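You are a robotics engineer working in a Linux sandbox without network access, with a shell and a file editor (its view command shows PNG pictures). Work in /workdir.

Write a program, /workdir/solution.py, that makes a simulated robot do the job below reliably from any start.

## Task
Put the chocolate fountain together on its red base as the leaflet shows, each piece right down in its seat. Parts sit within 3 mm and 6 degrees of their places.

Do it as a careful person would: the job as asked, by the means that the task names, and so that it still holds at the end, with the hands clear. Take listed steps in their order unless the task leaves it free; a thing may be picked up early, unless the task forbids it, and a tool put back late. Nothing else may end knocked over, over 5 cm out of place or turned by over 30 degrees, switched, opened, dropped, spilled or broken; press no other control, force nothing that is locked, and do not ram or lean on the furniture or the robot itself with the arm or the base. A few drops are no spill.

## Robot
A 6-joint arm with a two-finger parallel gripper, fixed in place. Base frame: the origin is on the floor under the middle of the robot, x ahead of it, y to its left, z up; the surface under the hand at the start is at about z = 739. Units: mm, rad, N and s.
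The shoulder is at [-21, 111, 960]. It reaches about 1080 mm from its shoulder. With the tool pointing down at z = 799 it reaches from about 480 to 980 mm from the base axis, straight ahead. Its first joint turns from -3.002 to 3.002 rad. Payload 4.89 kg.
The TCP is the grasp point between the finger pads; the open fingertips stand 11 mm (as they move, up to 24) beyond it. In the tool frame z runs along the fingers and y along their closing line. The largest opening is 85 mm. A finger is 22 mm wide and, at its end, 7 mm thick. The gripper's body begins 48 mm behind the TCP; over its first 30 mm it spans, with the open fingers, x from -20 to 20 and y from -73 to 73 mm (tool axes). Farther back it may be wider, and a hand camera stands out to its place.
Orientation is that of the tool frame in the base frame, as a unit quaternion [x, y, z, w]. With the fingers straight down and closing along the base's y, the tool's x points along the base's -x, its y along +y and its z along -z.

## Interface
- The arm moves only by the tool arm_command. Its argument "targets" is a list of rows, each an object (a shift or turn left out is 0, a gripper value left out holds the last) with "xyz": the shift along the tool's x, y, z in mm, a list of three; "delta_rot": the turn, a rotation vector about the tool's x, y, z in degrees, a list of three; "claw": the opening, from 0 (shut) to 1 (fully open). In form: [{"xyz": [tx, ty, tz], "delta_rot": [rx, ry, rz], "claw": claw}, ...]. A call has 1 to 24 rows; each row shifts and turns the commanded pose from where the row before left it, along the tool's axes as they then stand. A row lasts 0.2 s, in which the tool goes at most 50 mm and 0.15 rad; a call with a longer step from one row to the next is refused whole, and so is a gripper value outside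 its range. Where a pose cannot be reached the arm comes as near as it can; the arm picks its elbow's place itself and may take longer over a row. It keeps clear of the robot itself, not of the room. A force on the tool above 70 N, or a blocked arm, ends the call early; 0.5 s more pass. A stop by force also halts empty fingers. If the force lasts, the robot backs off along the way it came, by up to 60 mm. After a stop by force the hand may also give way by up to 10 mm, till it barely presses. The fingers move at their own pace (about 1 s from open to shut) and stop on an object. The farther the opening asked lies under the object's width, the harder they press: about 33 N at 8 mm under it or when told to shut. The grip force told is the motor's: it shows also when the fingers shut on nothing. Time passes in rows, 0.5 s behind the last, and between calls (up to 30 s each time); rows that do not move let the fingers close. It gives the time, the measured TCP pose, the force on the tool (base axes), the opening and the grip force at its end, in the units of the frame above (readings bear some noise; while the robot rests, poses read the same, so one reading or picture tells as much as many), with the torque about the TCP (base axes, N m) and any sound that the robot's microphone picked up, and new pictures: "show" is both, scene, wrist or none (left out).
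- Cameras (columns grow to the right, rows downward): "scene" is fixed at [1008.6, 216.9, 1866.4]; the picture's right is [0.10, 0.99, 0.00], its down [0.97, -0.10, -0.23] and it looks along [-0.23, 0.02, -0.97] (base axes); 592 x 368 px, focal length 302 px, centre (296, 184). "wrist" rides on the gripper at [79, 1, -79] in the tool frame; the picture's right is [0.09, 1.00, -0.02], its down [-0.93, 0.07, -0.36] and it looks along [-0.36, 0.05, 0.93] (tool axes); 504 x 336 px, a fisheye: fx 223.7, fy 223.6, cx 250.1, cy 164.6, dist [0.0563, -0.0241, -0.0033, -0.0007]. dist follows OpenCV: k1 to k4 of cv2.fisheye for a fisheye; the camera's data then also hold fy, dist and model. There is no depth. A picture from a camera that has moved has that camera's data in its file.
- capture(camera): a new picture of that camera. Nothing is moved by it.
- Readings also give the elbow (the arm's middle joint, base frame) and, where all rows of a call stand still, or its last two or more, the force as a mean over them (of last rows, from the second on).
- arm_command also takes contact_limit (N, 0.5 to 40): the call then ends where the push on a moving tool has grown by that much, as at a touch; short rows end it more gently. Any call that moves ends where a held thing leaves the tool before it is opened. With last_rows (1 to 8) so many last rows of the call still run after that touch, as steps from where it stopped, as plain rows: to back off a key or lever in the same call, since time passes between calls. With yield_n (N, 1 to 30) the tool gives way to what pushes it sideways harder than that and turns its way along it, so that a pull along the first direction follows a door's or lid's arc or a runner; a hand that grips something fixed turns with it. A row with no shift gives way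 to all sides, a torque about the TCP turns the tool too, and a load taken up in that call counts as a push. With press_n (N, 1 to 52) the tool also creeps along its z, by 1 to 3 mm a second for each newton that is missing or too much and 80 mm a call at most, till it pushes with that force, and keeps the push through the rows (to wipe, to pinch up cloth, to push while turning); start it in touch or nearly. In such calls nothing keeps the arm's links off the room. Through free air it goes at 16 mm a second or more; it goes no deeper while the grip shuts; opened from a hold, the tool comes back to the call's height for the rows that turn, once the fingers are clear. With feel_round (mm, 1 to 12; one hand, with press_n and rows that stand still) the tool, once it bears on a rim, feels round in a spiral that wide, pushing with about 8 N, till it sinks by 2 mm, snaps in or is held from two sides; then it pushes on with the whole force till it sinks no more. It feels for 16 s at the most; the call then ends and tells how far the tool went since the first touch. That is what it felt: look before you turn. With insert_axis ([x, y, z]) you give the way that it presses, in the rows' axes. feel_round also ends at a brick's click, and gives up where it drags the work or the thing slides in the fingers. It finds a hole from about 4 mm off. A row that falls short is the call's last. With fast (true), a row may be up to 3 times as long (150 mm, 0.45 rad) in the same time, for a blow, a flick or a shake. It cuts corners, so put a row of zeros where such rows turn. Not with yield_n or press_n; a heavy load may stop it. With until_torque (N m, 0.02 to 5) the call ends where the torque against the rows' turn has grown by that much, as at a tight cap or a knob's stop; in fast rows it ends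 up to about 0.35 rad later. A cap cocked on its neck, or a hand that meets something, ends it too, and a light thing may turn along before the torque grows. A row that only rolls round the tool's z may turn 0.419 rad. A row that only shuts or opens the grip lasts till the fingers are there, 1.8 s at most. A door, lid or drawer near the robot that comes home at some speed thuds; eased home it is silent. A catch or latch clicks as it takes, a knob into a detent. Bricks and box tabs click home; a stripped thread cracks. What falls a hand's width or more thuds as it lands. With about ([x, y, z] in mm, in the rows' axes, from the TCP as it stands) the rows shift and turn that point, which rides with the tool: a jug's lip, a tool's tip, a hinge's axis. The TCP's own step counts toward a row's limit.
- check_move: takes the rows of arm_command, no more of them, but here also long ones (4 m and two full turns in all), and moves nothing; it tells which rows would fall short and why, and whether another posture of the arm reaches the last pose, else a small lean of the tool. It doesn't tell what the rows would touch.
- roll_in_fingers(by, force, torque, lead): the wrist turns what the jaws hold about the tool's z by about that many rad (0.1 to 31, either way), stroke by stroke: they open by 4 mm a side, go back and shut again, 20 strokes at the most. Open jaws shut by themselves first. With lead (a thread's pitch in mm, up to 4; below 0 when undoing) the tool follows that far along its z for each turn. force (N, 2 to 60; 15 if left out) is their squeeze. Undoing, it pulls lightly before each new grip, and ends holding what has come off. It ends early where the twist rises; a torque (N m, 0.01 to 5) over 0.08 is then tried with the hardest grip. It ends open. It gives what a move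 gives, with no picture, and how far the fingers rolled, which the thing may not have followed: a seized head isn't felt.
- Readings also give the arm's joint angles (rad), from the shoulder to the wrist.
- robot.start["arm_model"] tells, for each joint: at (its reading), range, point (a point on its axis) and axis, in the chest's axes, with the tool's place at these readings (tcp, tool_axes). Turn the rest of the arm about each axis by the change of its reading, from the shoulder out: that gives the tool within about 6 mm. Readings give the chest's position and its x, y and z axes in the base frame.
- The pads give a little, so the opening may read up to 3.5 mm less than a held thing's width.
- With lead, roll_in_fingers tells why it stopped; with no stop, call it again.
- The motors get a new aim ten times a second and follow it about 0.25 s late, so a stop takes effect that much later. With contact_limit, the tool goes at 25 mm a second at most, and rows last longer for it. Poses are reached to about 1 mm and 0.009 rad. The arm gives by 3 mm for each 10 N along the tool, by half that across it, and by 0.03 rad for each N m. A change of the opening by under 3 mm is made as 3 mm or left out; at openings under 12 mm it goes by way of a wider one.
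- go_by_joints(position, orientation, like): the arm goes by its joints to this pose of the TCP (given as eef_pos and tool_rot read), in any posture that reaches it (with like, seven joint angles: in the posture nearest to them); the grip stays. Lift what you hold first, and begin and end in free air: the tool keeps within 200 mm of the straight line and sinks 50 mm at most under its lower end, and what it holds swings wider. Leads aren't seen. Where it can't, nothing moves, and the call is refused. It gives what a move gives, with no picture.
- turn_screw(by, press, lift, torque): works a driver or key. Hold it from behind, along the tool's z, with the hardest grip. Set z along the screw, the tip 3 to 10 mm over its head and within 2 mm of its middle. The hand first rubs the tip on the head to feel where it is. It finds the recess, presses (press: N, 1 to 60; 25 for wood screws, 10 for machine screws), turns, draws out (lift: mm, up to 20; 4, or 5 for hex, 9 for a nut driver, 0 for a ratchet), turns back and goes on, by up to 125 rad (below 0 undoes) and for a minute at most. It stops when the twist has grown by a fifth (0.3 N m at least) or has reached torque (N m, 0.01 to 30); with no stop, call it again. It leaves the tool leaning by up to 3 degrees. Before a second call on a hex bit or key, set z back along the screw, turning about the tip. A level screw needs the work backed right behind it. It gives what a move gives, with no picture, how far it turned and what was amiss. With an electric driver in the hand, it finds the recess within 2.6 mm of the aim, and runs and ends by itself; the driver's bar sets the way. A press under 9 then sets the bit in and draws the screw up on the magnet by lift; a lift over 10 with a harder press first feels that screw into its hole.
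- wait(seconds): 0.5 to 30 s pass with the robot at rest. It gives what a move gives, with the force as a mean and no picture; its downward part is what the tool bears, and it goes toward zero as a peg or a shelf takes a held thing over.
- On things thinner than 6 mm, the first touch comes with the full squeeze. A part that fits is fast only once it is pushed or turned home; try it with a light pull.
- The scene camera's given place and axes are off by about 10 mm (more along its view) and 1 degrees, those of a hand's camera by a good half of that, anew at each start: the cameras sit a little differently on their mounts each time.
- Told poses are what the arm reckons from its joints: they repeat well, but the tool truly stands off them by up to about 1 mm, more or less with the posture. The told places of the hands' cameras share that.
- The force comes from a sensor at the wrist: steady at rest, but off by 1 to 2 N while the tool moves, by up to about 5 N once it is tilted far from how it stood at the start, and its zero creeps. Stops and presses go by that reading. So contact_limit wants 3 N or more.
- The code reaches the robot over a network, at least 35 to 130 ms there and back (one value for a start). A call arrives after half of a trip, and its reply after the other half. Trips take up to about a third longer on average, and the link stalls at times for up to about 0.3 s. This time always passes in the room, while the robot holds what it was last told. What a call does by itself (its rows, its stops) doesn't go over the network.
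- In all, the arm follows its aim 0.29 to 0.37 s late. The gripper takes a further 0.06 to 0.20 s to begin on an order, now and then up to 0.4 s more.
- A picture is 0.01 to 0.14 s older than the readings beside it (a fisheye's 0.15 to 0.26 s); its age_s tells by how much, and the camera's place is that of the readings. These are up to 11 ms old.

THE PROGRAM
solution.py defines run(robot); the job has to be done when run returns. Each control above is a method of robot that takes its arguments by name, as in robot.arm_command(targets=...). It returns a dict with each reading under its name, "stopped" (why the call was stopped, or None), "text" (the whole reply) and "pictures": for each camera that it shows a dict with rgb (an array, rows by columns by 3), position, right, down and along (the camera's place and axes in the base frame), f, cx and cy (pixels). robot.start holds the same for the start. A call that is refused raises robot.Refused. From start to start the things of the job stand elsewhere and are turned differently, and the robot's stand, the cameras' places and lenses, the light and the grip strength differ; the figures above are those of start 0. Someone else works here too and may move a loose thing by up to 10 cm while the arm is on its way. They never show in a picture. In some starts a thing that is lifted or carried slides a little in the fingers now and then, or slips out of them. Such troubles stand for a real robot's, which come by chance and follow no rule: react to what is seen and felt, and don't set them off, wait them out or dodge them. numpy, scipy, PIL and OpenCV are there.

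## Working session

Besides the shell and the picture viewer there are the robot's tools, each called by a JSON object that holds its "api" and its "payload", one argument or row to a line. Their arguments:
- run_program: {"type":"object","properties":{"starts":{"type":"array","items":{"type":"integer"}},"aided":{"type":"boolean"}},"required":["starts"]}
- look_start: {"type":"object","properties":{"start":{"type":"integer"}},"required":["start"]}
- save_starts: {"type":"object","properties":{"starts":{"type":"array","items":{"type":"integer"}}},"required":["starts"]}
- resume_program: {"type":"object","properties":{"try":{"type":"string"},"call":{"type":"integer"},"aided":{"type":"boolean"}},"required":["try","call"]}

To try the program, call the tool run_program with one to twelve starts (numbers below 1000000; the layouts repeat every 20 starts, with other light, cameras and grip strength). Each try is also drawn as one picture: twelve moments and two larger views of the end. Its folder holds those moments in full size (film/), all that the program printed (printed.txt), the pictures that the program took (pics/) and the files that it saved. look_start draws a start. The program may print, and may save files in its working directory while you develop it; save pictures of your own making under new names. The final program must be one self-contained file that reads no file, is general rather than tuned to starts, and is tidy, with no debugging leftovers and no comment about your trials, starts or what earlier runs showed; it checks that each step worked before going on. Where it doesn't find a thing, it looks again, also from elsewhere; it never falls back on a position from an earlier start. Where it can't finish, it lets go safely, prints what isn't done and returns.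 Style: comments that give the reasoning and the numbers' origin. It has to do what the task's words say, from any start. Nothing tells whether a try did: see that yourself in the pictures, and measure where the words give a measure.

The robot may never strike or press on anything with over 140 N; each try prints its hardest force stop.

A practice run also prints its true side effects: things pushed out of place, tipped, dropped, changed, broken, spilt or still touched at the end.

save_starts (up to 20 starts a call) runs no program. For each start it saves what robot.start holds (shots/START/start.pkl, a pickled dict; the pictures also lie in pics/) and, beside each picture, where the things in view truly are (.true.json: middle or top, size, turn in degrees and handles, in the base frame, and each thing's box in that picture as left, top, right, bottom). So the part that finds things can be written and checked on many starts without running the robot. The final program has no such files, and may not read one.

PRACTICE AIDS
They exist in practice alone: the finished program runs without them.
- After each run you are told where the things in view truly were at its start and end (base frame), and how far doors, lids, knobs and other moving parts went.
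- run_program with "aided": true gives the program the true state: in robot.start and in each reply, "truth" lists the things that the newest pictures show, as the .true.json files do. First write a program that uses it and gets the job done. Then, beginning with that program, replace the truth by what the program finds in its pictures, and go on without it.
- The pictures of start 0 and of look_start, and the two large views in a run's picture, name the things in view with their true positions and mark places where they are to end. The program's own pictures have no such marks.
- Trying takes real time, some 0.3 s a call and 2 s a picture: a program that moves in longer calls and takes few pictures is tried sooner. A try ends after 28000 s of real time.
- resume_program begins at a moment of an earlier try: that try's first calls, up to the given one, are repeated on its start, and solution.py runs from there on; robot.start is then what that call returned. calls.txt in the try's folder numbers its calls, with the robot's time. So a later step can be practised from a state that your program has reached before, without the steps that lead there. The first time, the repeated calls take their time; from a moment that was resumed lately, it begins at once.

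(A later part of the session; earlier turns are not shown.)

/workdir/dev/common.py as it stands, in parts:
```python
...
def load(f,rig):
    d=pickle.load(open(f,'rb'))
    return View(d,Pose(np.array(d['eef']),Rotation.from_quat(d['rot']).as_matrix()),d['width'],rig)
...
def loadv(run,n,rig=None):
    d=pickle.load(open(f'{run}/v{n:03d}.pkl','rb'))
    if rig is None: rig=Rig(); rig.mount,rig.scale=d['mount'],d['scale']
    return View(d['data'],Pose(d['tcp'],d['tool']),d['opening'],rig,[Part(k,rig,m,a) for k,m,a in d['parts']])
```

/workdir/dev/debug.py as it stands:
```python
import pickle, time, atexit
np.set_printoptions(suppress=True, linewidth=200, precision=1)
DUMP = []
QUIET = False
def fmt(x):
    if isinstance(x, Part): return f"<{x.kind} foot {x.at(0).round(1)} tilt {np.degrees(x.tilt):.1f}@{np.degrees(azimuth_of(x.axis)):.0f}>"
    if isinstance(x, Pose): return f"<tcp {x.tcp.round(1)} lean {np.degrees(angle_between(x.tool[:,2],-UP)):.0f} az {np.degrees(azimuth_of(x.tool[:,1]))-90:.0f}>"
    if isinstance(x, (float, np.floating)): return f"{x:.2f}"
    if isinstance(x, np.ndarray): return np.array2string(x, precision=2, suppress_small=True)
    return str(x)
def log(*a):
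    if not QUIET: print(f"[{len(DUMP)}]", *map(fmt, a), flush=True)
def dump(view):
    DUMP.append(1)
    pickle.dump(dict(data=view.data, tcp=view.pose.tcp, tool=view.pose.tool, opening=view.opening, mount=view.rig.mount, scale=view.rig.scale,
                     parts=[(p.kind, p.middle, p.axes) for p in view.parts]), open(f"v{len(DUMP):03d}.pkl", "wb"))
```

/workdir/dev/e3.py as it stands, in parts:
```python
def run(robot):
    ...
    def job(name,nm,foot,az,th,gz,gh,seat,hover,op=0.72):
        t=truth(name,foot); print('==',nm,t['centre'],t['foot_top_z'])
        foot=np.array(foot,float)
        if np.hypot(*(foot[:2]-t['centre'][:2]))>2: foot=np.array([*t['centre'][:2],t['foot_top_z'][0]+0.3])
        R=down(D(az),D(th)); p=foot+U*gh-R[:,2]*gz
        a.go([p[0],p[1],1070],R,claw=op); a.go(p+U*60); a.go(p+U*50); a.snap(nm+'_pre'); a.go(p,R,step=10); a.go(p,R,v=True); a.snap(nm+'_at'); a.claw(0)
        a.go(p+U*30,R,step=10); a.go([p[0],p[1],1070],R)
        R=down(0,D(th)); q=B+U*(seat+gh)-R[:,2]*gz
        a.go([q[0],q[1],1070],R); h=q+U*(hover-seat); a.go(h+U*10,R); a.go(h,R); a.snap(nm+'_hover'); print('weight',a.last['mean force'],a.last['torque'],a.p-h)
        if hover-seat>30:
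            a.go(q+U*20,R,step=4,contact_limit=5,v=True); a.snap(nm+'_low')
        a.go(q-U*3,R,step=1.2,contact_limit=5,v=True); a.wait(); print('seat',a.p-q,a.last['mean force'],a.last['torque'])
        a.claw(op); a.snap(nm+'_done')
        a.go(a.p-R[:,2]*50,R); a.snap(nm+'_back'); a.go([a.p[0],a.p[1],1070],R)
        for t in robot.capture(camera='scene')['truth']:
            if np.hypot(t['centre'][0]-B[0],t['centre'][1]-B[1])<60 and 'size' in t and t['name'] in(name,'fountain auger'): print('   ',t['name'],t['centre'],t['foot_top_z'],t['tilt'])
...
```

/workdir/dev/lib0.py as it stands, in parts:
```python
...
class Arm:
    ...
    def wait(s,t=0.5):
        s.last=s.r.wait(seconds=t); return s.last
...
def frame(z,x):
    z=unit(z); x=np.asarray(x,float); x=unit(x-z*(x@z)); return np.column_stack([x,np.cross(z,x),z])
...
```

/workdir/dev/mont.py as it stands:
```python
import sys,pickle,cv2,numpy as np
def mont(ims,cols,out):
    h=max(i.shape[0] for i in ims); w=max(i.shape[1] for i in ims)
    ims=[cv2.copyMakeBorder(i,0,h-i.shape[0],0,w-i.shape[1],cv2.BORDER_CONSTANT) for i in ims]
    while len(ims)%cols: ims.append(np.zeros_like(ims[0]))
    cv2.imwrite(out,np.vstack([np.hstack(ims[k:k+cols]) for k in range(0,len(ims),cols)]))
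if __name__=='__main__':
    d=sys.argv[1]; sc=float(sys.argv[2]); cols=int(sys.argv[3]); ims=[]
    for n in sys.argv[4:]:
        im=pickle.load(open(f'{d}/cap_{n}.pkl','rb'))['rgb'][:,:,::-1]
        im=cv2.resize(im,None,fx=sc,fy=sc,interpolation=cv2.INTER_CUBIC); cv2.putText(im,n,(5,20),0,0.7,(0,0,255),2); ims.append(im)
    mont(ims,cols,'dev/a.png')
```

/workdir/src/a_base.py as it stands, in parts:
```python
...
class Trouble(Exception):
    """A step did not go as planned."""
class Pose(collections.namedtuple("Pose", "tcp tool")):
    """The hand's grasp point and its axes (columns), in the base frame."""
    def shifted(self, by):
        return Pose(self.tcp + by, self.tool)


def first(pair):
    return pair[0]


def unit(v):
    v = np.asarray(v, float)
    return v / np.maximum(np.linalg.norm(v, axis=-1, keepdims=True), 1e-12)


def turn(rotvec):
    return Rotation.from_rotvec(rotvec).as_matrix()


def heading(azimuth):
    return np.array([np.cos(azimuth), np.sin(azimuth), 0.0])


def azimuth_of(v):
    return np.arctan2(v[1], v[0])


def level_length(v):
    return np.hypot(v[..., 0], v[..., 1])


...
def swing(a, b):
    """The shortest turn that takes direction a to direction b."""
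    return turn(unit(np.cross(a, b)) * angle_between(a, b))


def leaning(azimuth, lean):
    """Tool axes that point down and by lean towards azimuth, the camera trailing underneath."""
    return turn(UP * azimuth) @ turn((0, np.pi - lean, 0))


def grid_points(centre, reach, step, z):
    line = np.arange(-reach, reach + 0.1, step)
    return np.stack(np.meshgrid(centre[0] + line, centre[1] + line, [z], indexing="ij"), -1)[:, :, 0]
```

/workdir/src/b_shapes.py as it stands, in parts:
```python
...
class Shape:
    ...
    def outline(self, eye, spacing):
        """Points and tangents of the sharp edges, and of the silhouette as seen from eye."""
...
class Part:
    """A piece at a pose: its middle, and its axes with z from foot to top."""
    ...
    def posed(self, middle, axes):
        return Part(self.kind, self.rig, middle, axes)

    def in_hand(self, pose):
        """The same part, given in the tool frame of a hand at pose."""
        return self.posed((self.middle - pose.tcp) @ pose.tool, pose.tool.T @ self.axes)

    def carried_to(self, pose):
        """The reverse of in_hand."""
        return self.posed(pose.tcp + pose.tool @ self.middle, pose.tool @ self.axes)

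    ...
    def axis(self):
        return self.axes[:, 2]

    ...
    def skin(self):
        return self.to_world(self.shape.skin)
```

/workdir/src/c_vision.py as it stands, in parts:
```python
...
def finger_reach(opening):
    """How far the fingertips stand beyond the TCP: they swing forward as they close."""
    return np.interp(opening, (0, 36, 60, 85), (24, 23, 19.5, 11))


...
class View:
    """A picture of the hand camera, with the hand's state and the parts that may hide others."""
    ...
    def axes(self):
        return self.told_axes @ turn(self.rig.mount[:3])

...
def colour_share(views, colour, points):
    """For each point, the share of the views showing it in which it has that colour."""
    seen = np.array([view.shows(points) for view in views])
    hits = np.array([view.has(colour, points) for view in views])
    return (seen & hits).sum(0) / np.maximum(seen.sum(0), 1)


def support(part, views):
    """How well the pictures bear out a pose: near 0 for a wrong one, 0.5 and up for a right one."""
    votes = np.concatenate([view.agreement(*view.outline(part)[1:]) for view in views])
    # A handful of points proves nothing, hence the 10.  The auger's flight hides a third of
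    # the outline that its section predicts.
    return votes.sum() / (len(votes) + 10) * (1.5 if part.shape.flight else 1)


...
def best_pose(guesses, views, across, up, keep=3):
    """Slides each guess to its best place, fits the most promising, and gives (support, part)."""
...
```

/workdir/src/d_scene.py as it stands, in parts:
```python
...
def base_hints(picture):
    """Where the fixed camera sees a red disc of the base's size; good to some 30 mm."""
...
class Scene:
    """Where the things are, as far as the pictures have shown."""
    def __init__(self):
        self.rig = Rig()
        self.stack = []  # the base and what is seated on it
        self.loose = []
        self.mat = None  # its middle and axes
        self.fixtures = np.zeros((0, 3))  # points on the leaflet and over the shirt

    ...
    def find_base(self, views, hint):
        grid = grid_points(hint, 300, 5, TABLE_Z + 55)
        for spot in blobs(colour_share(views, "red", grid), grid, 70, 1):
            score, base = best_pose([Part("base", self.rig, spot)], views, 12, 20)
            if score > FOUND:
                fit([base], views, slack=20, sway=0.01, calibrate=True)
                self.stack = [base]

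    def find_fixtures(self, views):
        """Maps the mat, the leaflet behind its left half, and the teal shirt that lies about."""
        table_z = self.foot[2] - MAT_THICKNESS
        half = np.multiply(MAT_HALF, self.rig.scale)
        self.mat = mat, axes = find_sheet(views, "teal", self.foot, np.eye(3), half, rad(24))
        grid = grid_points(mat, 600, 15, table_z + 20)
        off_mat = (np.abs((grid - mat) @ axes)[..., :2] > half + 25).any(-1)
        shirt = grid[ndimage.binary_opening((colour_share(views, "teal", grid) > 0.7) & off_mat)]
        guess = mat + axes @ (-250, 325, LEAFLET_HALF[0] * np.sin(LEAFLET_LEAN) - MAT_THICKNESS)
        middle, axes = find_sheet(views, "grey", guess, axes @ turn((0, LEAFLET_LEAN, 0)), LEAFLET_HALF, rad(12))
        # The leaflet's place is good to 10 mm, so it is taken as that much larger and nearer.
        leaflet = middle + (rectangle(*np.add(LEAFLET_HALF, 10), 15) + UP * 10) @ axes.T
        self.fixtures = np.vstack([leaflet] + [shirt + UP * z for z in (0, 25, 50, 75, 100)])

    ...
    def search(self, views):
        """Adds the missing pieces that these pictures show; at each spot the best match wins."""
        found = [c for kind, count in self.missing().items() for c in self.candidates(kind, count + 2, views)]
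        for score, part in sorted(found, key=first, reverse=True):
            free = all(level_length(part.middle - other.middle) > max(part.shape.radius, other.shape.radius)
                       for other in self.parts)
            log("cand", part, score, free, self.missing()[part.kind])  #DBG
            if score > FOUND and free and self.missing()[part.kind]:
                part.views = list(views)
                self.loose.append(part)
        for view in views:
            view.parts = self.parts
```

```bash
cd /workdir && cat > src/e_arm.py <<'E'
# --------------------------------------------------------------------------------- the arm

# The arm's lengths, from robot.start["arm_model"].
SHOULDER = np.array([60.0, 0.0, 960.0])
UPPER_ARM, FOREARM, WRIST_ASIDE, WRIST_LINK, HAND_LENGTH = 425, 392, 134, 100, 242
LINK_RADIUS = 55  # the wrist's housings measure 45; the rest is for what the model leaves out
ROOMY = 60  # clearances beyond this are not told apart


def wrist_frame(tcp, forward):
    """The wrist's centre, the elbow's axis, and the tool's x if the last joint stood at zero."""
    centre = tcp - HAND_LENGTH * forward
    out = centre - SHOULDER
    hinge = heading(azimuth_of(out) + np.arccos(min(WRIST_ASIDE / level_length(out), 1)))
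    return centre, hinge, unit(np.cross(hinge, forward))


def roll_of(pose):
    x, y, _ = wrist_frame(pose.tcp, pose.tool[:, 2])[2] @ pose.tool
    return np.arctan2(-y, x)


def arm_points(pose):
    """Points along the middle of the links, elbow up, or None if the pose is out of reach."""
    forward = pose.tool[:, 2]
    centre, hinge, back = wrist_frame(pose.tcp, forward)
    wrist = centre + WRIST_LINK * back
    end = wrist - WRIST_ASIDE * hinge
    span, along = np.linalg.norm(end - SHOULDER), unit(end - SHOULDER)
    # Stay off the straight elbow, the last joint's stops (3.05 rad) and the straight wrist.
    if not 220 < span < UPPER_ARM + FOREARM - 12 or abs(roll_of(pose)) > 2.9 or abs(hinge @ forward) > 0.85:
        return None
    bend = np.arccos((UPPER_ARM ** 2 + span ** 2 - FOREARM ** 2) / (2 * UPPER_ARM * span))
    elbow = SHOULDER + UPPER_ARM * (np.cos(bend) * along + np.sin(bend) * np.cross(along, hinge))
    return np.vstack([np.linspace(elbow, end, 14), np.linspace(end - 15 * hinge, wrist, 6),
                      np.linspace(wrist + 20 * back, centre, 5),
                      np.linspace(centre - 20 * forward, centre + 90 * forward, 5)])


def hand_boxes(opening, camera):
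    """The hand's +y half as boxes (low and high corner) in the tool frame."""
    half, tip = opening / 2, finger_reach(opening)
    x, y, z = camera
    return np.array([
        ((-11, half, tip - 38), (11, half + 12, tip)),  # pad
        ((-14, half, tip - 55), (14, half + 25, tip - 38)),  # finger
        ((-20, 14, -80), (20, 73, tip - 55)),  # links
        ((-20, 0, -80), (20, 40, -48)),  # palm
        ((-37, 0, -150), (37, 45, -78)),  # body
        ((-54, 0, -115), (-32, 16, -77)),  # connector
        ((x - 13, 0, z - 30), (x + 18, abs(y) + 15, z + 2)),  # camera
        ((37, 0, z - 35), (x, 16, z - 10)),  # its bracket
    ])


def path(start, goal, step):
    """Poses from start (left out) to goal, at most step mm and 0.003 step rad apart.

    The last joint's angle is interpolated, so the hand never turns through that joint's stop.
    """
    rolls = roll_of(start), roll_of(goal)
    for count in itertools.count(int(np.linalg.norm(goal.tcp - start.tcp) / step) + 1, 2):
        poses = [start]
        for t in np.arange(1, count + 1) / count:
            tcp = start.tcp + t * (goal.tcp - start.tcp)
            z = unit(start.tool[:, 2] + t * (goal.tool[:, 2] - start.tool[:, 2]))
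            x = turn(z * np.interp(t, (0, 1), rolls)) @ wrist_frame(tcp, z)[2]
            poses.append(Pose(tcp, np.column_stack([x, np.cross(z, x), z])))
            if np.trace(poses[-2].tool.T @ poses[-1].tool) < 1 + 2 * np.cos(0.003 * step):
                break
        else:
            return poses[1:]


def raised(pose, height):
    """The pose lifted to a height, and drawn in towards the shoulder as far as reach demands."""
    pose = pose.shifted(UP * max(height - pose.tcp[2], 0))
    inward = -heading(azimuth_of(pose.tcp))
    options = (pose.shifted(inward * d) for d in range(0, 300, 20))
    return next((p for p in options if arm_points(p.shifted(-10 * inward)) is not None), pose)


class Arm:
    """Moves the robot, always planning from the measured pose, and knows what the hand holds."""

    def __init__(self, robot, scene):
        self.robot, self.scene, self.reading = robot, scene, robot.start
        self.camera = (robot.start["pictures"]["wrist"]["position"] - self.pose.tcp) @ self.pose.tool
        self.held = None  # a Part in the tool frame

    @property
    def pose(self):
        return Pose(np.array(self.reading["eef_pos"], float), Rotation.from_quat(self.reading["tool_rot"]).as_matrix())

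    @property
    def opening(self):
        return self.reading["grip_width"]

    def clearance(self, pose, opening, obstacles, held=None):
        """The gap (mm) that arm, hand and held piece leave at a pose; below 0 if out of reach."""
        links = arm_points(pose)
        if links is None:
            return -1
        gap = min(obstacles.query(links, distance_upper_bound=ROOMY + LINK_RADIUS)[0].min(),
                  links[:, 2].min() - self.scene.foot[2] if self.scene.stack else np.inf) - LINK_RADIUS
        near = (obstacles.data[obstacles.query_ball_point(pose.tcp - 65 * pose.tool[:, 2], 120 + ROOMY)]
                - pose.tcp) @ pose.tool
        near[:, 1] = np.abs(near[:, 1])
        for low, high in hand_boxes(opening, self.camera):
            gap = np.linalg.norm(near - np.clip(near, low, high), axis=1).min(initial=gap)
        if held:
            gap = obstacles.query(held.carried_to(pose).skin(), distance_upper_bound=ROOMY)[0].min(initial=gap)
        return min(gap, ROOMY)

    def note(self, reading):
        self.reading = reading
        if self.held and self.opening < 5:
            kind, self.held = self.held.kind, None
            raise Trouble(f"the {kind} slipped out of the fingers")

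    def follow(self, poses, **limits):
        """Runs one row for each pose, and tells whether the hand got through unhindered."""
        for start in range(0, len(poses), 24):  # a call takes 24 rows
            chain = [self.pose] + poses[start:start + 24]
            rows = [{"xyz": ((b.tcp - a.tcp) @ a.tool).tolist(),
                     "delta_rot": Rotation.from_matrix(a.tool.T @ b.tool).as_rotvec(degrees=True).tolist()}
                    for a, b in zip(chain, chain[1:])]
            self.note(self.robot.arm_command(targets=rows, **limits))
            if self.reading["stopped"] or np.linalg.norm(self.pose.tcp - chain[-1].tcp) > 15:
                log("  stopped:", self.reading["stopped"], self.pose, "short", chain[-1].tcp - self.pose.tcp, "F", self.reading["ft_force"])  #DBG
                return False
        return True

    def creep(self, goal, step=5.0, force=5.0):
        """Goes straight and slowly, and tells whether it got there without a touch.

        The force reading is off by up to 2 N in motion, so 5 N is the lightest sure touch.
        """
        return self.follow(path(self.pose, goal, step), contact_limit=force)

    def route(self, goal):
        """The lowest way to goal that leaves room, or else the one that leaves the most."""
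        obstacles = self.scene.obstacles(self.scene.parts)
        start, best = self.pose, (-np.inf, None)
        ends = [(p.tcp, self.clearance(p, self.opening, obstacles, self.held)) for p in (start, goal)]
        for height in [0, *np.arange(min(start.tcp[2], goal.tcp[2]) + 50, 1250, 50)]:
            stops = [start] + [raised(p, height) for p in (start, goal) if p.tcp[2] < height] + [goal]
            poses = [p for a, b in zip(stops, stops[1:]) for p in path(a, b, 40)]
            spare = np.inf
            for pose in poses:
                # Near its ends a way cannot be roomier than they are.
                wanted = min(40, *(gap - 3 + 0.1 * np.linalg.norm(pose.tcp - tcp) for tcp, gap in ends))
                gap = self.clearance(pose, self.opening, obstacles, self.held)
                spare = min(spare, gap / max(wanted, 1))
                if spare <= best[0]:
                    break
            best = max(best, (spare, poses), key=first)
            if spare >= 1:
                break
        if best[0] < 0.5:
            raise Trouble("there is no clear way for the arm")
        return best[1]

    def travel(self, goal):
        if not self.follow(self.route(goal)):
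            raise Trouble("the arm was stopped on its way")

    def set_opening(self, width):
        self.reading = self.robot.arm_command(targets=[{"claw": min(width / 85, 1)}])

    def look(self):
        self.note(self.robot.wait(seconds=0.5))  # pictures lag the readings by up to 0.26 s
        parts = self.scene.parts + ([self.held.carried_to(self.pose)] if self.held else [])
        picture = self.robot.capture(camera="wrist")["pictures"]["wrist"]
        dump(View(picture, self.pose, self.opening, self.scene.rig, parts))  #DBG
        return View(picture, self.pose, self.opening, self.scene.rig, parts)


E
cat > src/f_plan.py <<'E'
# -------------------------------------------------------------------------------- planning

# For each piece: the width that the pads close on, how far down its profile the fingertips
# may reach, and the leans to try, best first.  The auger stands up to 126 mm above the grip,
# and passes the hand's connector once the hand leans by 42 degrees; the camera then also sees
# piece and seat from the side.  Over 25 degrees it would come down on the basin's rim.
LEANS = (42, 34, 26, 13, 0)
Grip = collections.namedtuple("Grip", "width lowest leans")
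GRIPS = {
    "basin": Grip(38.2, 8.0, (25, 13, 0)),
    "auger": Grip(18.0, 100.0, LEANS),
    "column piece": Grip(36.2, 13.5, LEANS + (52, 62)),
    "large tier": Grip(36.4, 22.0, LEANS),
    "medium tier": Grip(36.4, 22.0, LEANS),
    "small tier": Grip(36.4, 22.0, LEANS),
    "crown": Grip(50.4, 12.0, LEANS),
}
GRIP_DEPTH = 12.0  # the piece's axis crosses the pads this far beyond the TCP, 11 mm from their tips
TIGHT = 5.0  # the least gap that a planned grip may leave


def open_width(part):
    """12 mm of air on either side; more for the auger, which falls over at a touch."""
    return max(GRIPS[part.kind].width * part.rig.scale, 36) + 24


def grip_poses(part, askew=False):
    """Hand poses that hold a piece across its hub, best leans first.

    With askew they are instead poses that hold a lying piece anyhow, only to move it.
    """
    grip, towards = GRIPS[part.kind], azimuth_of(part.axis)
    for lean, step in itertools.product(rad(grip.leans), range(0, 360, 90 if askew else 15)):
        tool = leaning(towards + rad(step), lean)
        if askew:
            point = part.middle
        else:
            tool = swing(UP, part.axis) @ tool
            point = part.at(grip.lowest) + part.axis * 11 * (np.cos(lean) + np.sin(lean))
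        # Fingers that close level, and a hand within 49 degrees of plumb, stay off the table.
        if abs(tool[2, 1]) < 0.2 and tool[2, 2] < -0.65 and tool[2, 0] > -0.72:
            yield Pose(point - GRIP_DEPTH * tool[:, 2], tool)


def carrying(held, foot, axis, tool):
    """The pose nearest to these tool axes that puts the held piece's foot and axis there."""
    tool = swing(tool @ held.axis, axis) @ tool
    return Pose(foot - tool @ held.at(0), tool)


def seat_on(stack):
    """The next piece, as it is to sit on this stack."""
    kind, carrier, height = STEPS[len(stack)]
    rig = stack[0].rig
    return Part(kind, rig, stack[carrier].at(height) + UP * rig.scale * SHAPES[kind].height / 2)


def headroom(stack):
    """How far above its seat the next piece's foot passes the top of all that stands."""
    return max(part.at(part.shape.height)[2] for part in stack) - seat_on(stack).at(0)[2]


class Planner:
    """Chooses hand poses by the room they leave."""

    def __init__(self, arm, scene):
        self.arm, self.scene = arm, scene

    def rank(self, poses, part, others, lifts):
        """The poses that keep clear of the others, also when lifted, roomy and untwisted first."""
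        obstacles, rated = self.scene.obstacles(others), []
        for index, pose in enumerate(poses):
            gap = ROOMY
            for lift in lifts:
                if gap >= TIGHT:
                    gap = min(gap, self.arm.clearance(pose.shifted(UP * lift), open_width(part), obstacles))
            if gap >= TIGHT:
                rated.append((min(gap, 30) - 3 * abs(roll_of(pose)) - 0.15 * index, pose))
        return [pose for _, pose in sorted(rated, key=first, reverse=True)]

    def seating(self, held, stack, loose):
        """The best pose in which the held piece sits on the stack, or None."""
        foot = seat_on(stack).at(0)
        poses = [carrying(held, foot, UP, leaning(azimuth_of(foot) + a, 0))
                 for a in rad([0, -20, 20, -45, 45, -70, 70, -100, 100])]
        ranked = self.rank(poses, held, stack + loose, np.linspace(0, headroom(stack) + 60, 5))
        return ranked[0] if ranked and held.axis[2] < -0.4 else None

    def fetching(self, part, stack, loose):
        """The best grip on a loose piece with which it can also be seated, or None."""
        others = [p for p in loose if p is not part]
        tried = set()
        for pose in self.rank(grip_poses(part), part, stack + others, (0, 35, 70)):
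            held = part.in_hand(pose)
            lean = round(held.axis[2], 2)
            if lean not in tried and self.seating(held, stack, others):
                return pose
            tried.add(lean)
        return None


E
cat > dev/t_plan.py <<'E'
exec(open('dev/common.py').read())
class Fake:
    def __init__(s,st): s.start=st
def setpose(arm,p,op): arm.reading=dict(eef_pos=p.tcp,tool_rot=Rotation.from_matrix(p.tool).as_quat(),grip_width=op)
def load_scene(d):
    D=pickle.load(open(d+'/scene.pkl','rb')); sc=Scene(); sc.rig.mount,sc.rig.scale=D['mount'],D['scale']; sc.mat,sc.fixtures=D['mat'],D['fixtures']
    P=[Part(k,sc.rig,m,a) for k,m,a in D['parts']]
    for p in P:
        if p.tilt<rad(6) or p.tilt>rad(150): p.axes=np.eye(3)
    sc.stack,sc.loose=P[:1],P[1:]; return sc
for d in sys.argv[1:]:
    sc=load_scene(d); arm=Arm(Fake(pickle.load(open(d+'/start.pkl','rb'))),sc); pl=Planner(arm,sc); out=[]; t0=time.time()
    for kind,_,_ in STEPS[1:]:
        for part in sorted([p for p in sc.loose if p.kind==kind],key=lambda p:p.tilt):
            g=pl.fetching(part,sc.stack,sc.loose)
            if g: break
        sc.loose.remove(part)
        if g:
            ob=sc.obstacles(sc.parts); held=part.in_hand(g); s=pl.seating(held,sc.stack,sc.loose)
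            rel=lambda g:(np.degrees(azimuth_of(g.tool[:,1])-azimuth_of(g.tcp))-90+180)%360-180
            txt=f"{kind[:3]} r{level_length(part.middle):.0f} {np.degrees(np.arccos(-held.axis[2])):.0f}@{rel(g):.0f} c{arm.clearance(g,open_width(part),ob):.0f}>{rel(s):.0f} c{arm.clearance(s,open_width(part),ob):.0f}"
            try:
                arm.held=None; sc.loose.append(part); r=arm.route(g.shifted(UP*70)); txt+=f" n{len(r)}"; sc.loose.remove(part)
                setpose(arm,g.shifted(UP*70),36); arm.held=held; h=s.shifted(UP*(headroom(sc.stack)+50)); r=arm.route(h); txt+=f"+{len(r)}"
            except Trouble as e:
                txt+=' NOROUTE'
                if part in sc.loose: sc.loose.remove(part)
            setpose(arm,s.shifted(-50*s.tool[:,2]),60)
            out.append(txt)
        else: out.append(f"{kind[:3]} r{level_length(part.middle):.0f} NONE")
        sc.stack.append(seat_on(sc.stack))
    print(d[-2:],round(time.time()-t0),' | '.join(out))
E
python3 dev/t_plan.py runs/009_start2?
```

```text
20 2 bas r692 25@10 c32>0 c12 n9+11 | aug r627 42@-1 c55>0 c60 n6+9 | col r737 42@56 c35>0 c13 n13+13 | lar r738 42@85 c31>0 c13 n29+24 | col r829 42@42 c56>-20 c13 n22+13 | med r993 42@-68 c35>0 c20 n17+17 | col r987 42@-19 c37>0 c14 n17+12 | sma r666 34@9 c32>0 c21 n7+17 | cro r824 42@45 c44>0 c22 n15+12
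21 2 bas r695 25@17 c41>0 c13 n7+15 | aug r593 42@-12 c60>0 c60 n10+9 | col r730 42@74 c29>-20 c14 n16+20 | lar r732 34@56 c32>-20 c9 n26+20 | col r800 42@52 c58>-20 c14 n22+14 | med r894 42@-97 c28>0 c21 n21+28 | col r994 42@-44 c27>0 c14 n17+12 | sma r589 42@-104 c35>0 c21 n25+27 | cro r846 42@18 c33>0 c23 n21+16
22 2 bas r763 25@26 c57>0 c12 n14+12 | aug r649 42@-7 c60>0 c60 n6+9 | col r771 42@71 c48>0 c13 n16+16 | lar r750 42@-107 c47>0 c14 n20+25 | col r916 42@62 c30>0 c14 n23+12 | med r927 42@-17 c28>0 c20 n16+13 | col r1055 34@5 c40>-20 c15 n19+14 | sma r648 42@78 c41>0 c20 n24+18 | cro r897 42@26 c42>-20 c22 n15+12
23 2 bas r750 25@48 c52>-20 c12 n28+14 | aug r658 42@54 c34>0 c54 n19+14 | col r802 42@92 c41>0 c12 n19+20 | lar r792 42@59 c16>-20 c14 n13+23 | col r948 42@22 c37>0 c13 n19+11 | med r932 42@-27 c41>-20 c20 n15+12 | col r939 NONE | sma r664 42@-159 c27>-20 c20 n31+32 | cro r971 42@37 c60>0 c22 n22+16
24 2 bas r684 25@38 c60>-20 c12 n9+13 | aug r541 42@26 c35>-20 c36 n13+14 | col r829 42@71 c36>0 c12 n20+13 | lar r638 42@-115 c53>-20 c13 n29+20 | col r723 42@83 c49>0 c14 n23+17 | med r844 42@-30 c32>-20 c20 n16+13 | col r914 NONE | sma r581 42@132 c27>-20 c20 n28+31 | cro r907 42@40 c60>0 c22 n20+16
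25 2 bas r776 25@33 c57>20 c12 n8+11 | aug r624 42@20 c27>0 c30 n9+10 | col r800 42@107 c25>20 c13 n24+20 | lar r780 42@73 c52>0 c13 n23+21 | col r915 42@18 c33>0 c14 n16+10 | med r954 42@-64 c38>-20 c20 n17+13 | col r894 34@28 c44>0 c15 n20+13 | sma r692 42@80 c34>-20 c20 n19+22 | cro r966 42@24 c60>0 c22 n17+14
26 2 bas r716 25@36 c37>0 c12 n9+12 | aug r620 42@-2 c60>0 c60 n7+10 | col r772 42@54 c34>0 c13 n13+12 | lar r732 42@66 c28>0 c13 n24+20 | col r945 42@44 c41>0 c13 n21+13 | med r917 42@-34 c31>0 c20 n15+11 | col r972 42@-10 c39>-20 c14 n17+12 | sma r631 42@-82 c32>0 c20 n20+22 | cro r876 42@39 c35>-20 c22 n16+13
27 2 bas r676 25@23 c43>0 c13 n21+12 | aug r555 42@-7 c58>0 c60 n7+9 | col r939 42@-26 c28>-20 c14 n17+13 | lar r664 42@75 c50>-20 c14 n31+25 | col r784 42@54 c42>-20 c14 n23+14 | med r878 42@-33 c32>-20 c21 n15+12 | col r845 42@18 c34>-20 c15 n18+13 | sma r580 42@-83 c39>-20 c21 n22+19 | cro r883 42@12 c58>-20 c23 n17+14
28 2 bas r655 25@20 c60>0 c13 n6+17 | aug r577 42@-6 c44>0 c60 n8+8 | col r693 42@49 c18>-20 c13 n15+17 | lar r754 42@55 c48>-20 c14 n19+22 | col r859 42@42 c37>-20 c14 n18+13 | med r838 34@-10 c40>0 c22 n15+12 | col r1020 NONE | sma r591 42@6 c60>0 c21 n9+11 | cro r779 42@5 c37>0 c23 n14+12
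29 2 bas r678 25@9 c44>-20 c13 n29+14 | aug r574 42@-11 c50>0 c60 n4+8 | col r704 42@65 c30>-20 c13 n16+18 | lar r739 42@54 c32>-20 c14 n29+23 | col r831 42@-34 c32>-20 c14 n22+12 | med r901 42@-61 c40>0 c21 n16+15 | col r911 42@-15 c32>0 c15 n17+13 | sma r592 42@87 c32>0 c21 n17+19 | cro r850 42@3 c53>0 c22 n18+14
```

```bash
cd /workdir && python3 - <<'E'
s=open('src/e_arm.py').read()
old=s[s.index("    return np.vstack([np.linspace(elbow, end"):s.index("def hand_boxes")]
s=s.replace(old,'''    # The joints' housings stand out a little beyond the links' ends.
    links = [(SHOULDER + UPPER_ASIDE * hinge, elbow + UPPER_ASIDE * hinge), (elbow + (UPPER_ASIDE + 30) * hinge, elbow),
             (elbow, end), (end - 15 * hinge, wrist), (wrist + 20 * back, centre),
             (centre - 20 * forward, centre + 90 * forward)]
    return np.vstack([np.linspace(a, b, 12) for a, b in links])


''')
s=s.replace("UPPER_ARM, FOREARM, WRIST_ASIDE, WRIST_LINK, HAND_LENGTH = 425, 392, 134, 100, 242","UPPER_ARM, UPPER_ASIDE, FOREARM, WRIST_ASIDE, WRIST_LINK, HAND_LENGTH = 425, 138, 392, 134, 100, 242")
open('src/e_arm.py','w').write(s)

s=open('src/d_scene.py').read()
s=s.replace("        self.mat = None  # its middle and axes\n","        self.overview = []  # the latest pictures of the whole table\n")
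s=s.replace("self.mat = mat, axes = find","mat, axes = find")
s+='''    def free_spots(self, radius):
        """Places on the bare mat with room for a piece of that radius, the roomiest first."""
        grid = grid_points(self.foot, 500, 10, self.foot[2])
        # The edge of the mat, or a hole in its colour, only needs to be clear of the piece
        # itself; other things also have to leave some 40 mm for the fingers.
        room = np.minimum(10 * ndimage.distance_transform_edt(colour_share(self.overview, "teal", grid) > 0.5),
                          cKDTree(self.obstacles(self.parts).data[:, :2]).query(grid[..., :2])[0] - 40)
        grid, room = grid[::4, ::4], room[::4, ::4]
        return grid[room > radius + 10][np.argsort(-room[room > radius + 10])]


'''
s=s.replace("            view.parts = self.parts\n\n\n    def free","            view.parts = self.parts\n\n    def free")
open('src/d_scene.py','w').write(s)

s=open('src/f_plan.py').read()
s=s.replace("np.linspace(0, headroom(stack) + 60, 5)","np.linspace(0, hover_height(stack), 5)")
s=s.replace('''class Planner:''','''def hover_height(stack):
    """Well over the auger, and high enough for the camera to see the seat under a tier's rim."""
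    return max(headroom(stack) + 40, 100)


class Planner:''')
s=s.rstrip('\n')+'''

    def next_piece(self, stack, loose):
        """The loose piece for the next step, and its grip (None if it cannot be fetched)."""
        choice = sorted((p for p in loose if p.kind == STEPS[len(stack)][0]),
                        key=lambda p: (p.tilt > rad(45), level_length(p.middle)))
        grips = ((part, self.fetching(part, stack, loose)) for part in choice)
        return next((pair for pair in grips if pair[1]), (choice[0], None))

    def stranded(self):
        """Plays the remaining steps through; gives the first piece that cannot be fetched
        at its turn, and the stack as it will then stand."""
        stack, loose = list(self.scene.stack), list(self.scene.loose)
        while len(stack) < len(STEPS) and any(p.kind == STEPS[len(stack)][0] for p in loose):
            part, grip = self.next_piece(stack, loose)
            if not grip:
                return part, stack
            loose.remove(part)
            stack.append(seat_on(stack))
        return None, None

    def resting(self, held, tool, loose, later_stack):
        """A pose that sets the held piece on the mat, upright or lying as it is with these
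        tool axes, where it can be fetched for later_stack; or None."""
        if (tool @ held.axis)[2] > 0.7:
            tool = swing(tool @ held.axis, UP) @ tool
        depth = held.shape.depth((tool @ held.axis)[2]) * held.rig.scale
        for spot in self.scene.free_spots(held.shape.radius)[:20]:
            tools = [turn(UP * a) @ tool for a in rad(np.arange(0, 360, 30))]
            poses = [Pose(spot + UP * depth - t @ held.middle, t) for t in tools]
            for pose in self.rank(poses, held, self.scene.stack + loose, (0, 35, 70)):
                if self.fetching(held.carried_to(pose), later_stack, loose):
                    return pose
        return None

    def shifting(self, part, later_stack):
        """A grip with which a stranded piece can be moved to a better place, or None."""
        others = [p for p in self.scene.loose if p is not part]
        grips = self.rank(grip_poses(part, part.tilt > rad(45)), part, self.scene.stack + others, (0, 35, 70))
        return next((g for g in grips[:8] if self.resting(part.in_hand(g), g.tool, others, later_stack)), None)


'''
open('src/f_plan.py','w').write(s)
E
cat > src/g_job.py <<'E'
# --------------------------------------------------------------------------------- the job

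HIGH = TABLE_Z + 350  # the fingertips are then 60 mm over the leaflet, the tallest thing about

# Sideways corrections for a piece that stops short.  A spigot finds its socket from 1.5 mm off
# (0.7 mm of play and a chamfer), so these two rings cover errors of up to 4 mm.
NUDGES = [np.zeros(3)] + [r * heading(a) for r, count in ((1.5, 6), (3.0, 9))
                          for a in np.linspace(0, 2 * np.pi, count, endpoint=False)]


def is_seated(part, stack):
    """Whether the part sits on the stack within the task's 3 mm and 6 degrees."""
    return np.linalg.norm(part.middle - seat_on(stack).middle) < 3 and part.tilt < rad(6)


def track(part, view, reach=5):
    """Refines a resting part's pose with one more picture; False if that shows it gone."""
    if len(view.outline(part)[0]) < 25:
        return True
    score, _ = best_pose([part], [view], reach, 0)
    if score < 0.5: log("   track", part, score, len(view.outline(part)[0]))  #DBG
    if score < STILL_THERE:
        return False
    part.views.append(view)
    fit([part], part.views)
    return True


STILL_THERE = 0.35


class Job:
    def __init__(self, robot):
        self.robot, self.scene = robot, Scene()
        self.arm = Arm(robot, self.scene)
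        self.plan = Planner(self.arm, self.scene)
        self.sweeps = 0

    # ---- looking round

    def look_from_above(self, azimuth, radius):
        # The camera is tilted 25 degrees towards the fingers; leaning back makes up for half of that.
        self.arm.travel(Pose(heading(azimuth) * radius + UP * HIGH, leaning(azimuth, rad(-14))))
        return self.arm.look()

    def sweep(self, towards):
        """Five pictures along the mat, from other places each time."""
        radius, shift = ((730, 0), (780, 7), (660, -7))[self.sweeps % 3]
        self.sweeps += 1
        side = 1 if azimuth_of(self.arm.pose.tcp) > azimuth_of(towards) else -1
        return [self.look_from_above(azimuth_of(towards) + rad(side * a + shift), radius)
                for a in (28, 14, 0, -14, -28)]

    def circle_base(self):
        """Close pictures of the base with the hand turned every way, which tell the camera's
        mounting error from the base's own position."""
        views, foot = [], self.scene.foot
        for turned, lean, back, aside in ((70, 35, 90, 30), (100, 0, -20, 40), (0, 0, 20, -70),
                                          (0, 40, 100, 0), (-50, 35, 80, 0), (-100, 0, -20, -40)):
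            azimuth = azimuth_of(foot) + rad(turned)
            # 250 mm up, the hand is well over the standing auger.
            pose = raised(Pose(foot + turn(UP * azimuth) @ (-back, aside, 250), leaning(azimuth, rad(lean))), 0)
            if self.arm.clearance(pose, self.arm.opening, self.scene.obstacles(self.scene.parts)) > 30:
                self.arm.travel(pose)
                views.append(self.arm.look())
        return views

    def get_bearings(self):
        arm, scene = self.arm, self.scene
        arm.travel(raised(arm.pose, HIGH))
        for hint in base_hints(self.robot.capture(camera="scene")["pictures"]["scene"]):
            scene.overview = self.sweep(hint)
            scene.find_base(scene.overview, hint)
            if scene.stack:
                break
        else:
            self.look_from_above(rad(40) * (-1) ** self.sweeps, 500)  # the arm may have hidden it
            raise Trouble("the red base is not to be seen")
        scene.find_fixtures(scene.overview)
        views = scene.overview + self.circle_base()
        fit(scene.stack, views, (12, 12, 10, 8, 6, 4, 3, 2, 2, 1.5, 1.5), slack=20, sway=0.01, calibrate=True)
        scene.stack[0].views = list(views)
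        scene.find_fixtures(scene.overview)
        scene.search(views)
        fit(scene.parts, views, (2, 1.5, 1.5), calibrate=True)
        log("rig", scene.rig.mount * [1e3, 1e3, 1e3, 1, 1, 1], f"{scene.rig.scale:.4f}")  #DBG
        for p in scene.parts: log(" ", p, support(p, views))  #DBG
        pickle.dump(dict(mount=scene.rig.mount, scale=scene.rig.scale, fixtures=scene.fixtures, parts=[(p.kind, p.middle, p.axes) for p in scene.parts]), open("scene.pkl", "wb")); pickle.dump(self.robot.start, open("start.pkl", "wb"))  #DBG

    def take_stock(self):
        """Looks over the whole table again and brings every part's pose up to date."""
        scene = self.scene
        views = scene.overview = self.sweep(scene.foot)
        for part in scene.parts[1:]:
            score, now = best_pose([part], views, 5, 0)
            log("  stock", part, score, now.middle - part.middle)  #DBG
            if part in scene.loose and (score < FOUND or np.linalg.norm(now.middle - part.middle) > 6):
                scene.loose.remove(part)
        scene.search(views)

    # ---- handling

    def watch_held(self):
        """Takes a picture and finds in it how the held piece now lies in the fingers."""
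        view = self.arm.look()
        pose, held = view.pose, self.arm.held
        # Between flat pads a piece can only slide along them and turn about their normal.
        pivot = UP * GRIP_DEPTH
        turns = [turn((0, rad(a), 0)) for a in (0, -8, 8, -16, 16)]
        guesses = [held.posed(pivot + t @ (held.middle - pivot), t @ held.axes).carried_to(pose) for t in turns]
        score, part = best_pose(guesses, [view], 5, 8)
        log("  held", score, "d", part.in_hand(pose).at(0) - held.at(0), "rot", np.degrees(np.cross(held.axis, part.in_hand(pose).axis)), part, "w", self.arm.opening, "F", self.arm.reading.get("mean force"))  #DBG
        if score > STILL_THERE:
            self.arm.held = part.in_hand(pose)
        return view

    def pick_up(self, part, grip):
        arm, scene = self.arm, self.scene
        held = part.in_hand(grip)
        log("pick", part, grip, "gap", arm.clearance(grip, open_width(part), scene.obstacles([p for p in scene.parts if p is not part])))  #DBG
        arm.set_opening(open_width(part))
        arm.travel(grip.shifted(UP * 70))
        for height in (25, 0, None):
            if not track(part, arm.look()):
                scene.loose.remove(part)
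                raise Trouble(f"the {part.kind} is no longer where it was")
            log("  seen", part)  #DBG
            if height is not None:
                tool = swing(grip.tool @ held.axis, part.axis) @ grip.tool
                if not arm.creep(Pose(part.middle - tool @ held.middle + UP * height, tool)):
                    raise Trouble(f"the hand touched something on its way to the {part.kind}")
        arm.set_opening(0)
        scene.loose.remove(part)
        log("  width", arm.opening, arm.reading["ft_force"])  #DBG
        if abs(arm.opening - GRIPS[part.kind].width * scene.rig.scale) > 6:
            raise Trouble(f"the fingers missed the {part.kind}")
        arm.held = part.in_hand(arm.pose)
        self.watch_held()  #DBG
        if not arm.creep(arm.pose.shifted(UP * 70), force=15):
            raise Trouble(f"the {part.kind} is caught on something")
        self.watch_held()

    def let_go(self):
        """Opens the fingers and backs out; gives the piece as two pictures then show it."""
        arm = self.arm
        part, arm.held = arm.held.carried_to(arm.pose), None
        arm.set_opening(open_width(part))
        views = [arm.look()]
        arm.creep(arm.pose.shifted(-45 * arm.pose.tool[:, 2]))
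        views.append(arm.look())
        score, found = best_pose([part], views, 4, 4)
        log("  released", part, "->", score, found)  #DBG
        if score < STILL_THERE:
            raise Trouble(f"the {part.kind} did not stay where it was put")
        found.views = views
        return found

    def lower(self, foot, heights):
        """Lowers the held piece by stages until it bears on its seat."""
        arm = self.arm

        def over(point, height):
            return carrying(arm.held, point + UP * height, UP, arm.pose.tool)

        def left():
            return arm.held.carried_to(arm.pose).at(0)[2] - foot[2]

        for height in heights + [-5]:
            for nudge in NUDGES:
                if nudge.any():
                    arm.follow([arm.pose.shifted(UP * 3), over(foot + nudge, left() + 5)])
                arrived = arm.creep(over(foot + nudge, height), step=4.0 if height > 0 else 1.2)
                log(" stage", height, "nudge", nudge, "arrived", arrived, "off", arm.held.carried_to(arm.pose).at(0) - foot)  #DBG
                self.watch_held()
                if not arrived and left() < 2.5:
                    return
                if arrived:
                    foot = foot + nudge
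                    break
            else:
                break
        raise Trouble(f"the {arm.held.kind} does not go into its seat")

    def put_on(self):
        arm, stack = self.arm, self.scene.stack
        pose = self.plan.seating(arm.held, stack, self.scene.loose)
        if not pose:
            raise Trouble(f"the {arm.held.kind} cannot be seated as it is held")
        arm.travel(pose.shifted(UP * hover_height(stack)))
        view = self.watch_held()
        carrier = stack[STEPS[len(stack)][1]]
        for p in stack: log("  stack", p, *[(s, fmt(q.middle - p.middle), len(view.outline(p)[0])) for s, q in [best_pose([p], [view], 4, 0)]][0])  #DBG
        if not track(carrier, view):
            raise Trouble("the fountain is no longer where it was")
        top = headroom(stack)
        heights = ([top + 20, top + 5] if top > 30 else []) + ([36, 20] if arm.held.shape.flight else [32, 14])
        self.lower(seat_on(stack).at(0), heights)
        part = self.let_go()
        log("SEATED?", part.kind, part.at(0) - seat_on(stack).at(0), part.middle - seat_on(stack).middle, np.degrees(part.tilt), "t", arm.reading["time"])  #DBG
        if not is_seated(part, stack):
            self.scene.loose.append(part)
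            raise Trouble(f"the {part.kind} is not right down in its seat")
        stack.append(part)

    def put_down(self, later_stack):
        arm = self.arm
        pose = self.plan.resting(arm.held, arm.pose.tool, self.scene.loose, later_stack)
        log("put down", pose)  #DBG
        if not pose:
            raise Trouble(f"there is no place to put the {arm.held.kind} down")
        arm.travel(pose.shifted(UP * 70))
        self.watch_held()
        if arm.creep(pose.shifted(UP * 10)):
            arm.creep(pose.shifted(UP * -10), step=1.2)
        self.scene.loose.append(self.let_go())

    def next_step(self):
        scene = self.scene
        kind = STEPS[len(scene.stack)][0]
        if not any(part.kind == kind for part in scene.loose):
            raise Trouble(f"the {kind} is not to be seen")
        part, grip = self.plan.next_piece(scene.stack, scene.loose)
        view = self.look_from_above(azimuth_of(part.middle), np.clip(level_length(part.middle), 600, 780))
        if not all([track(p, view) for p in scene.loose]):
            self.take_stock()
            part, grip = self.plan.next_piece(scene.stack, scene.loose)
        # Once the auger stands it bars the way to the far side, so that is cleared beforehand.
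        stranded, later_stack = self.plan.stranded() if kind == "auger" or not grip else (None, None)
        shift = stranded and self.plan.shifting(stranded, later_stack)
        if shift:
            self.pick_up(stranded, shift)
            self.put_down(later_stack)
        elif grip:
            self.pick_up(part, grip)
            self.put_on()
        else:
            raise Trouble(f"the hand cannot get at the {kind}")

    def recover(self):
        """Gets the hand empty and clear after a trouble, and looks at what has changed."""
        arm = self.arm
        if not arm.held:
            arm.set_opening(max(arm.opening, 60))
        over_stack = level_length(arm.pose.tcp - self.scene.foot) < 60
        clear = seat_on(self.scene.stack).at(0)[2] + hover_height(self.scene.stack) + 50 if over_stack else self.scene.foot[2] + 110
        arm.creep(arm.pose.shifted(UP * max(clear - arm.pose.tcp[2], 5)), force=15)
        if arm.held:
            self.put_down(self.scene.stack)
        self.take_stock()


def run(robot):
    job, troubles = Job(robot), 0
    troubled = False
    while len(job.scene.stack) < len(STEPS) and troubles < 5:
        try:
            if not job.scene.stack:
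                job.get_bearings()
            elif troubled:
                job.recover()
            troubled = False
            job.next_step()
        except (Trouble, robot.Refused) as trouble:
            print(f"Trouble: {trouble}.")
            troubles, troubled = troubles + 1, True
    job.arm.travel(raised(job.arm.pose, HIGH + 60))
    print("done", len(job.scene.stack))
E
cat > dev/build.sh <<'E'
#!/bin/bash
# build.sh dev | final
cd /workdir
if [ "$1" = final ]; then cat src/*.py | grep -v '#DBG$' > solution.py; else cat src/*.py dev/debug.py > solution.py; fi
python3 -m py_compile solution.py && wc -l solution.py
E
chmod +x dev/build.sh; dev/build.sh dev
sed -i "s/sc.mat,sc.fixtures=D\['mat'\],D\['fixtures'\]/sc.fixtures=D['fixtures']/" dev/t_plan.py
python3 - <<'E'
s=open('/workdir/dev/t_plan.py').read()
s=s.replace("    for kind,_,_ in STEPS[1:]:\n","""    sc.overview=[load(f'{d}/cap_s{k}.pkl',sc.rig) for k in range(3)] if os.path.exists(d+'/cap_s0.pkl') else [loadv(d,k,sc.rig) for k in range(1,6)]
    for kind,_,_ in STEPS[1:]:
        while kind=='auger':
            p,ls=pl.stranded()
            if not p: break
            g=pl.shifting(p,ls)
            if not g: out.append('NOSHIFT'); break
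            sc.loose.remove(p); q=pl.resting(p.in_hand(g),g.tool,sc.loose,ls); sc.loose.append(p.in_hand(g).carried_to(q)); out.append(f"SHIFT {fmt(p)} {fmt(g)} {fmt(q)} {fmt(sc.loose[-1])}")
""")
open('/workdir/dev/t_plan.py','w').write(s)
E
python3 dev/t_plan.py runs/009_start2[2348]
```

```text
1211 solution.py
22 3 bas r763 25@26 c57>0 c12 n14+12 | aug r649 42@-7 c60>0 c60 n6+9 | col r771 42@71 c48>0 c13 n16+16 | lar r750 42@-107 c47>0 c14 n20+25 | col r916 42@62 c30>0 c14 n23+12 | med r927 42@-17 c28>0 c20 n16+13 | col r1055 42@5 c17>0 c14 n19+14 | sma r648 42@78 c41>0 c20 n15+18 | cro r897 42@26 c42>-20 c22 n15+12
23 3 bas r750 25@48 c52>-20 c12 n28+14 | NOSHIFT | aug r658 42@54 c34>0 c54 n19+14 | col r802 42@92 c41>0 c12 n19+20 | lar r792 42@59 c16>-20 c14 n13+23 | col r948 42@22 c37>0 c13 n19+11 | med r932 42@-27 c41>-20 c20 n15+12 | col r939 NONE | sma r664 42@-159 c27>-20 c20 n31+32 | cro r971 42@37 c60>0 c22 n22+16
24 4 bas r684 25@38 c60>-20 c12 n9+13 | SHIFT <column piece foot [862.6 262.6 759.4] tilt 90.9@72> <tcp [861.3 284.5 768. ] lean 42 az -18> <tcp [768.6 181.5 779.7] lean 42 az -78> <column piece foot [750.3 169.5 771.1] tilt 90.9@12> | aug r541 42@26 c35>-20 c36 n13+14 | col r829 42@71 c36>0 c12 n20+13 | lar r638 42@-115 c53>-20 c13 n29+20 | col r723 42@83 c49>0 c14 n23+17 | med r844 42@-30 c32>-20 c20 n16+13 | col r790 62@-1 c41>0 c14 n22+22 | sma r581 42@132 c27>-20 c20 n22+31 | cro r907 42@40 c60>0 c22 n20+16
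28 4 bas r655 25@20 c60>0 c13 n6+17 | SHIFT <column piece foot [879.4 474.1 751.9] tilt 99.1@17> <tcp [893.4 478.3 758.4] lean 34 az 17> <tcp [ 729.3 -169.   776.4] lean 34 az 17> <column piece foot [ 715.3 -173.2  769.8] tilt 99.1@17> | aug r577 42@-6 c44>0 c60 n8+8 | col r693 42@49 c18>-20 c13 n15+17 | lar r754 42@55 c48>-20 c14 n19+22 | col r859 42@102 c32>-20 c14 n32+21 | med r838 34@-10 c40>0 c22 n15+12 | col r754 62@29 c13>0 c14 n19+24 | sma r591 42@6 c60>0 c21 n8+11 | cro r779 42@5 c37>0 c23 n14+12
```

```bash
cd /workdir && wc -l src/*; cat > /tmp/q.py <<'E'
import sys; sys.argv=sys.argv[:1]
exec(open('dev/t_plan.py').read())
d='runs/009_start23'; sc=load_scene(d); arm=Arm(Fake(pickle.load(open(d+'/start.pkl','rb'))),sc); pl=Planner(arm,sc)
for p in sc.parts: print(fmt(p))
part=[p for p in sc.loose if abs(level_length(p.middle)-939)<2][0]
ob=sc.obstacles([p for p in sc.parts if p is not part])
R=[]
for g in grip_poses(part):
    L=arm_points(g)
    if L is None: continue
    dd,ii=ob.query(L); k=dd.argmin()
    R.append((arm.clearance(g,60,ob),dd.min()-55,fmt(g),k//12,L[k],ob.data[ii[k]]))
for r in sorted(R,key=first)[-8:]: print(r)
F=sc.fixtures; print(F[F[:,2]>F[:,2].max()-5][[0,-1]])
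E
python3 /tmp/q.py
```

```text
   70 src/a_base.py
  175 src/b_shapes.py
  218 src/c_vision.py
  140 src/d_scene.py
  180 src/e_arm.py
  145 src/f_plan.py
  267 src/g_job.py
 1195 total
<base foot [ 805.4 -108.5  757.5] tilt 0.0@0>
<column piece foot [ 769.7 -225.1  757.3] tilt 0.0@0>
<auger foot [651.9 -92.7 756.5] tilt 0.0@0>
<column piece foot [ 879.5 -352.6  746.7] tilt 0.0@0>
<basin foot [ 630.6 -406.6  757.4] tilt 0.0@0>
<column piece foot [917.7 199.  756.2] tilt 0.0@0>
<medium tier foot [926.4  54.9 754.2] tilt 12.1@-8>
<large tier foot [759.1 226.  756.9] tilt 0.0@0>
<crown foot [ 782.6 -574.3  746.7] tilt 0.0@0>
<small tier foot [ 618.9 -239.5  755.7] tilt 0.0@0>
(np.float64(0.0), np.float64(27.60088660983385), '<tcp [917.7 199.  792.6] lean 0 az -15>', np.int64(5), array([917.71, 199.03, 944.6 ]), array([903.  , 221.5 , 866.48]))
(np.float64(0.01966130539460309), np.float64(27.60088660983385), '<tcp [917.7 199.  792.6] lean 0 az -195>', np.int64(5), array([917.71, 199.03, 944.6 ]), array([903.  , 221.5 , 866.48]))
(np.float64(0.07720596554992554), np.float64(54.71539363748545), '<tcp [917.7 192.3 794.8] lean 34 az 90>', np.int64(5), array([917.71, 107.32, 920.83]), array([873.  , 191.5 , 866.48]))
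(np.float64(3.114789783073661), np.float64(27.60088660983385), '<tcp [917.7 199.  792.6] lean 0 az -225>', np.int64(5), array([917.71, 199.03, 944.6 ]), array([903.  , 221.5 , 866.48]))
(np.float64(3.114789783073661), np.float64(27.60088660983385), '<tcp [917.7 199.  792.6] lean 0 az -210>', np.int64(5), array([917.71, 199.03, 944.6 ]), array([903.  , 221.5 , 866.48]))
(np.float64(3.1328253679030027), np.float64(14.78793514274409), '<tcp [919.4 192.6 794.8] lean 34 az -255>', np.int64(1), array([ 471.41,   73.87, 1091.69]), array([ 473.27,   80.54, 1022.24]))
(np.float64(3.1328253679030738), np.float64(30.494099106327297), '<tcp [919.1 194.  795.1] lean 26 az -255>', np.int64(1), array([ 460.26,   26.6 , 1107.68]), array([ 459.08,   23.61, 1022.24]))
(np.float64(6.396391360598319), np.float64(21.753633808473865), '<tcp [919.1 196.7 794.5] lean 13 az -240>', np.int64(1), array([ 461.04,   37.58, 1098.98]), array([ 462.63,   37.85, 1022.24]))
[[ 444.89  -33.31 1022.24]
 [ 551.33  393.62 1022.24]]
```

```bash
cd /workdir && python3 - <<'E'
s=open('src/d_scene.py').read()
s=s.replace('''        off_mat = (np.abs((grid - mat) @ axes)[..., :2] > half + 25).any(-1)
        shirt = grid[ndimage.binary_opening((colour_share(views, "teal", grid) > 0.7) & off_mat)]
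''','''        behind = (grid - mat) @ axes[:, 0] < -half[0] - 25
        shirt = grid[ndimage.binary_opening((colour_share(views, "teal", grid) > 0.7) & behind)]
''').replace("Maps the mat, the leaflet behind its left half, and the teal shirt that lies about.","Maps what stands between the robot and the mat: the leaflet and a teal shirt.")
open('src/d_scene.py','w').write(s)
s=open('src/e_arm.py').read()
s=s.replace("LINK_RADIUS = 55  # the wrist's housings measure 45; the rest is for what the model leaves out","# Upper arm, elbow, forearm and the three wrist housings, each with 10 mm to spare.\nLINK_RADII = np.repeat((60, 70, 55, 55, 55, 55), 12)")
old=s[s.index("        gap = min(obstacles.query(links"):s.index("        near = (obstacles.data")]
s=s.replace(old,'''        gap = np.min(np.minimum(obstacles.query(links, distance_upper_bound=ROOMY + 70)[0],
                                links[:, 2] - TABLE_Z) - LINK_RADII)
''')
open('src/e_arm.py','w').write(s)
E
python3 dev/t_parts.py 23 && python3 dev/t_plan.py runs/009_start23 && dev/build.sh dev
```

```text
23 col:0.76 aug:0.75 col:0.71 bas:0.66 col:0.65 med:0.61 lar:0.61 cro:0.59 sma:0.57 sma:0.47x bas:0.47X cro:0.45x med:0.43x lar:0.42x cro:0.39X sma:0.35X col:0.34x lar:0.33X med:0.32X
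    12.4 10 bas:1.0/1 col:1.2/1 aug:2.2/0 col:0.8/3 bas:0.8/1 col:1.7/5 med:1.7/1 lar:1.1/1 cro:0.9/2 sma:2.1/5Traceback (most recent call last):
  File "/workdir/dev/t_parts.py", line 17, in <module>
    pickle.dump(dict(mount=rig.mount,scale=rig.scale,mat=sc.mat,fixtures=sc.fixtures,parts=[(p.kind,p.middle,p.axes) for p in sc.parts]),open(d+'/scene.pkl','wb'))
                                                         ^^^^^^
AttributeError: 'Scene' object has no attribute 'mat'
```

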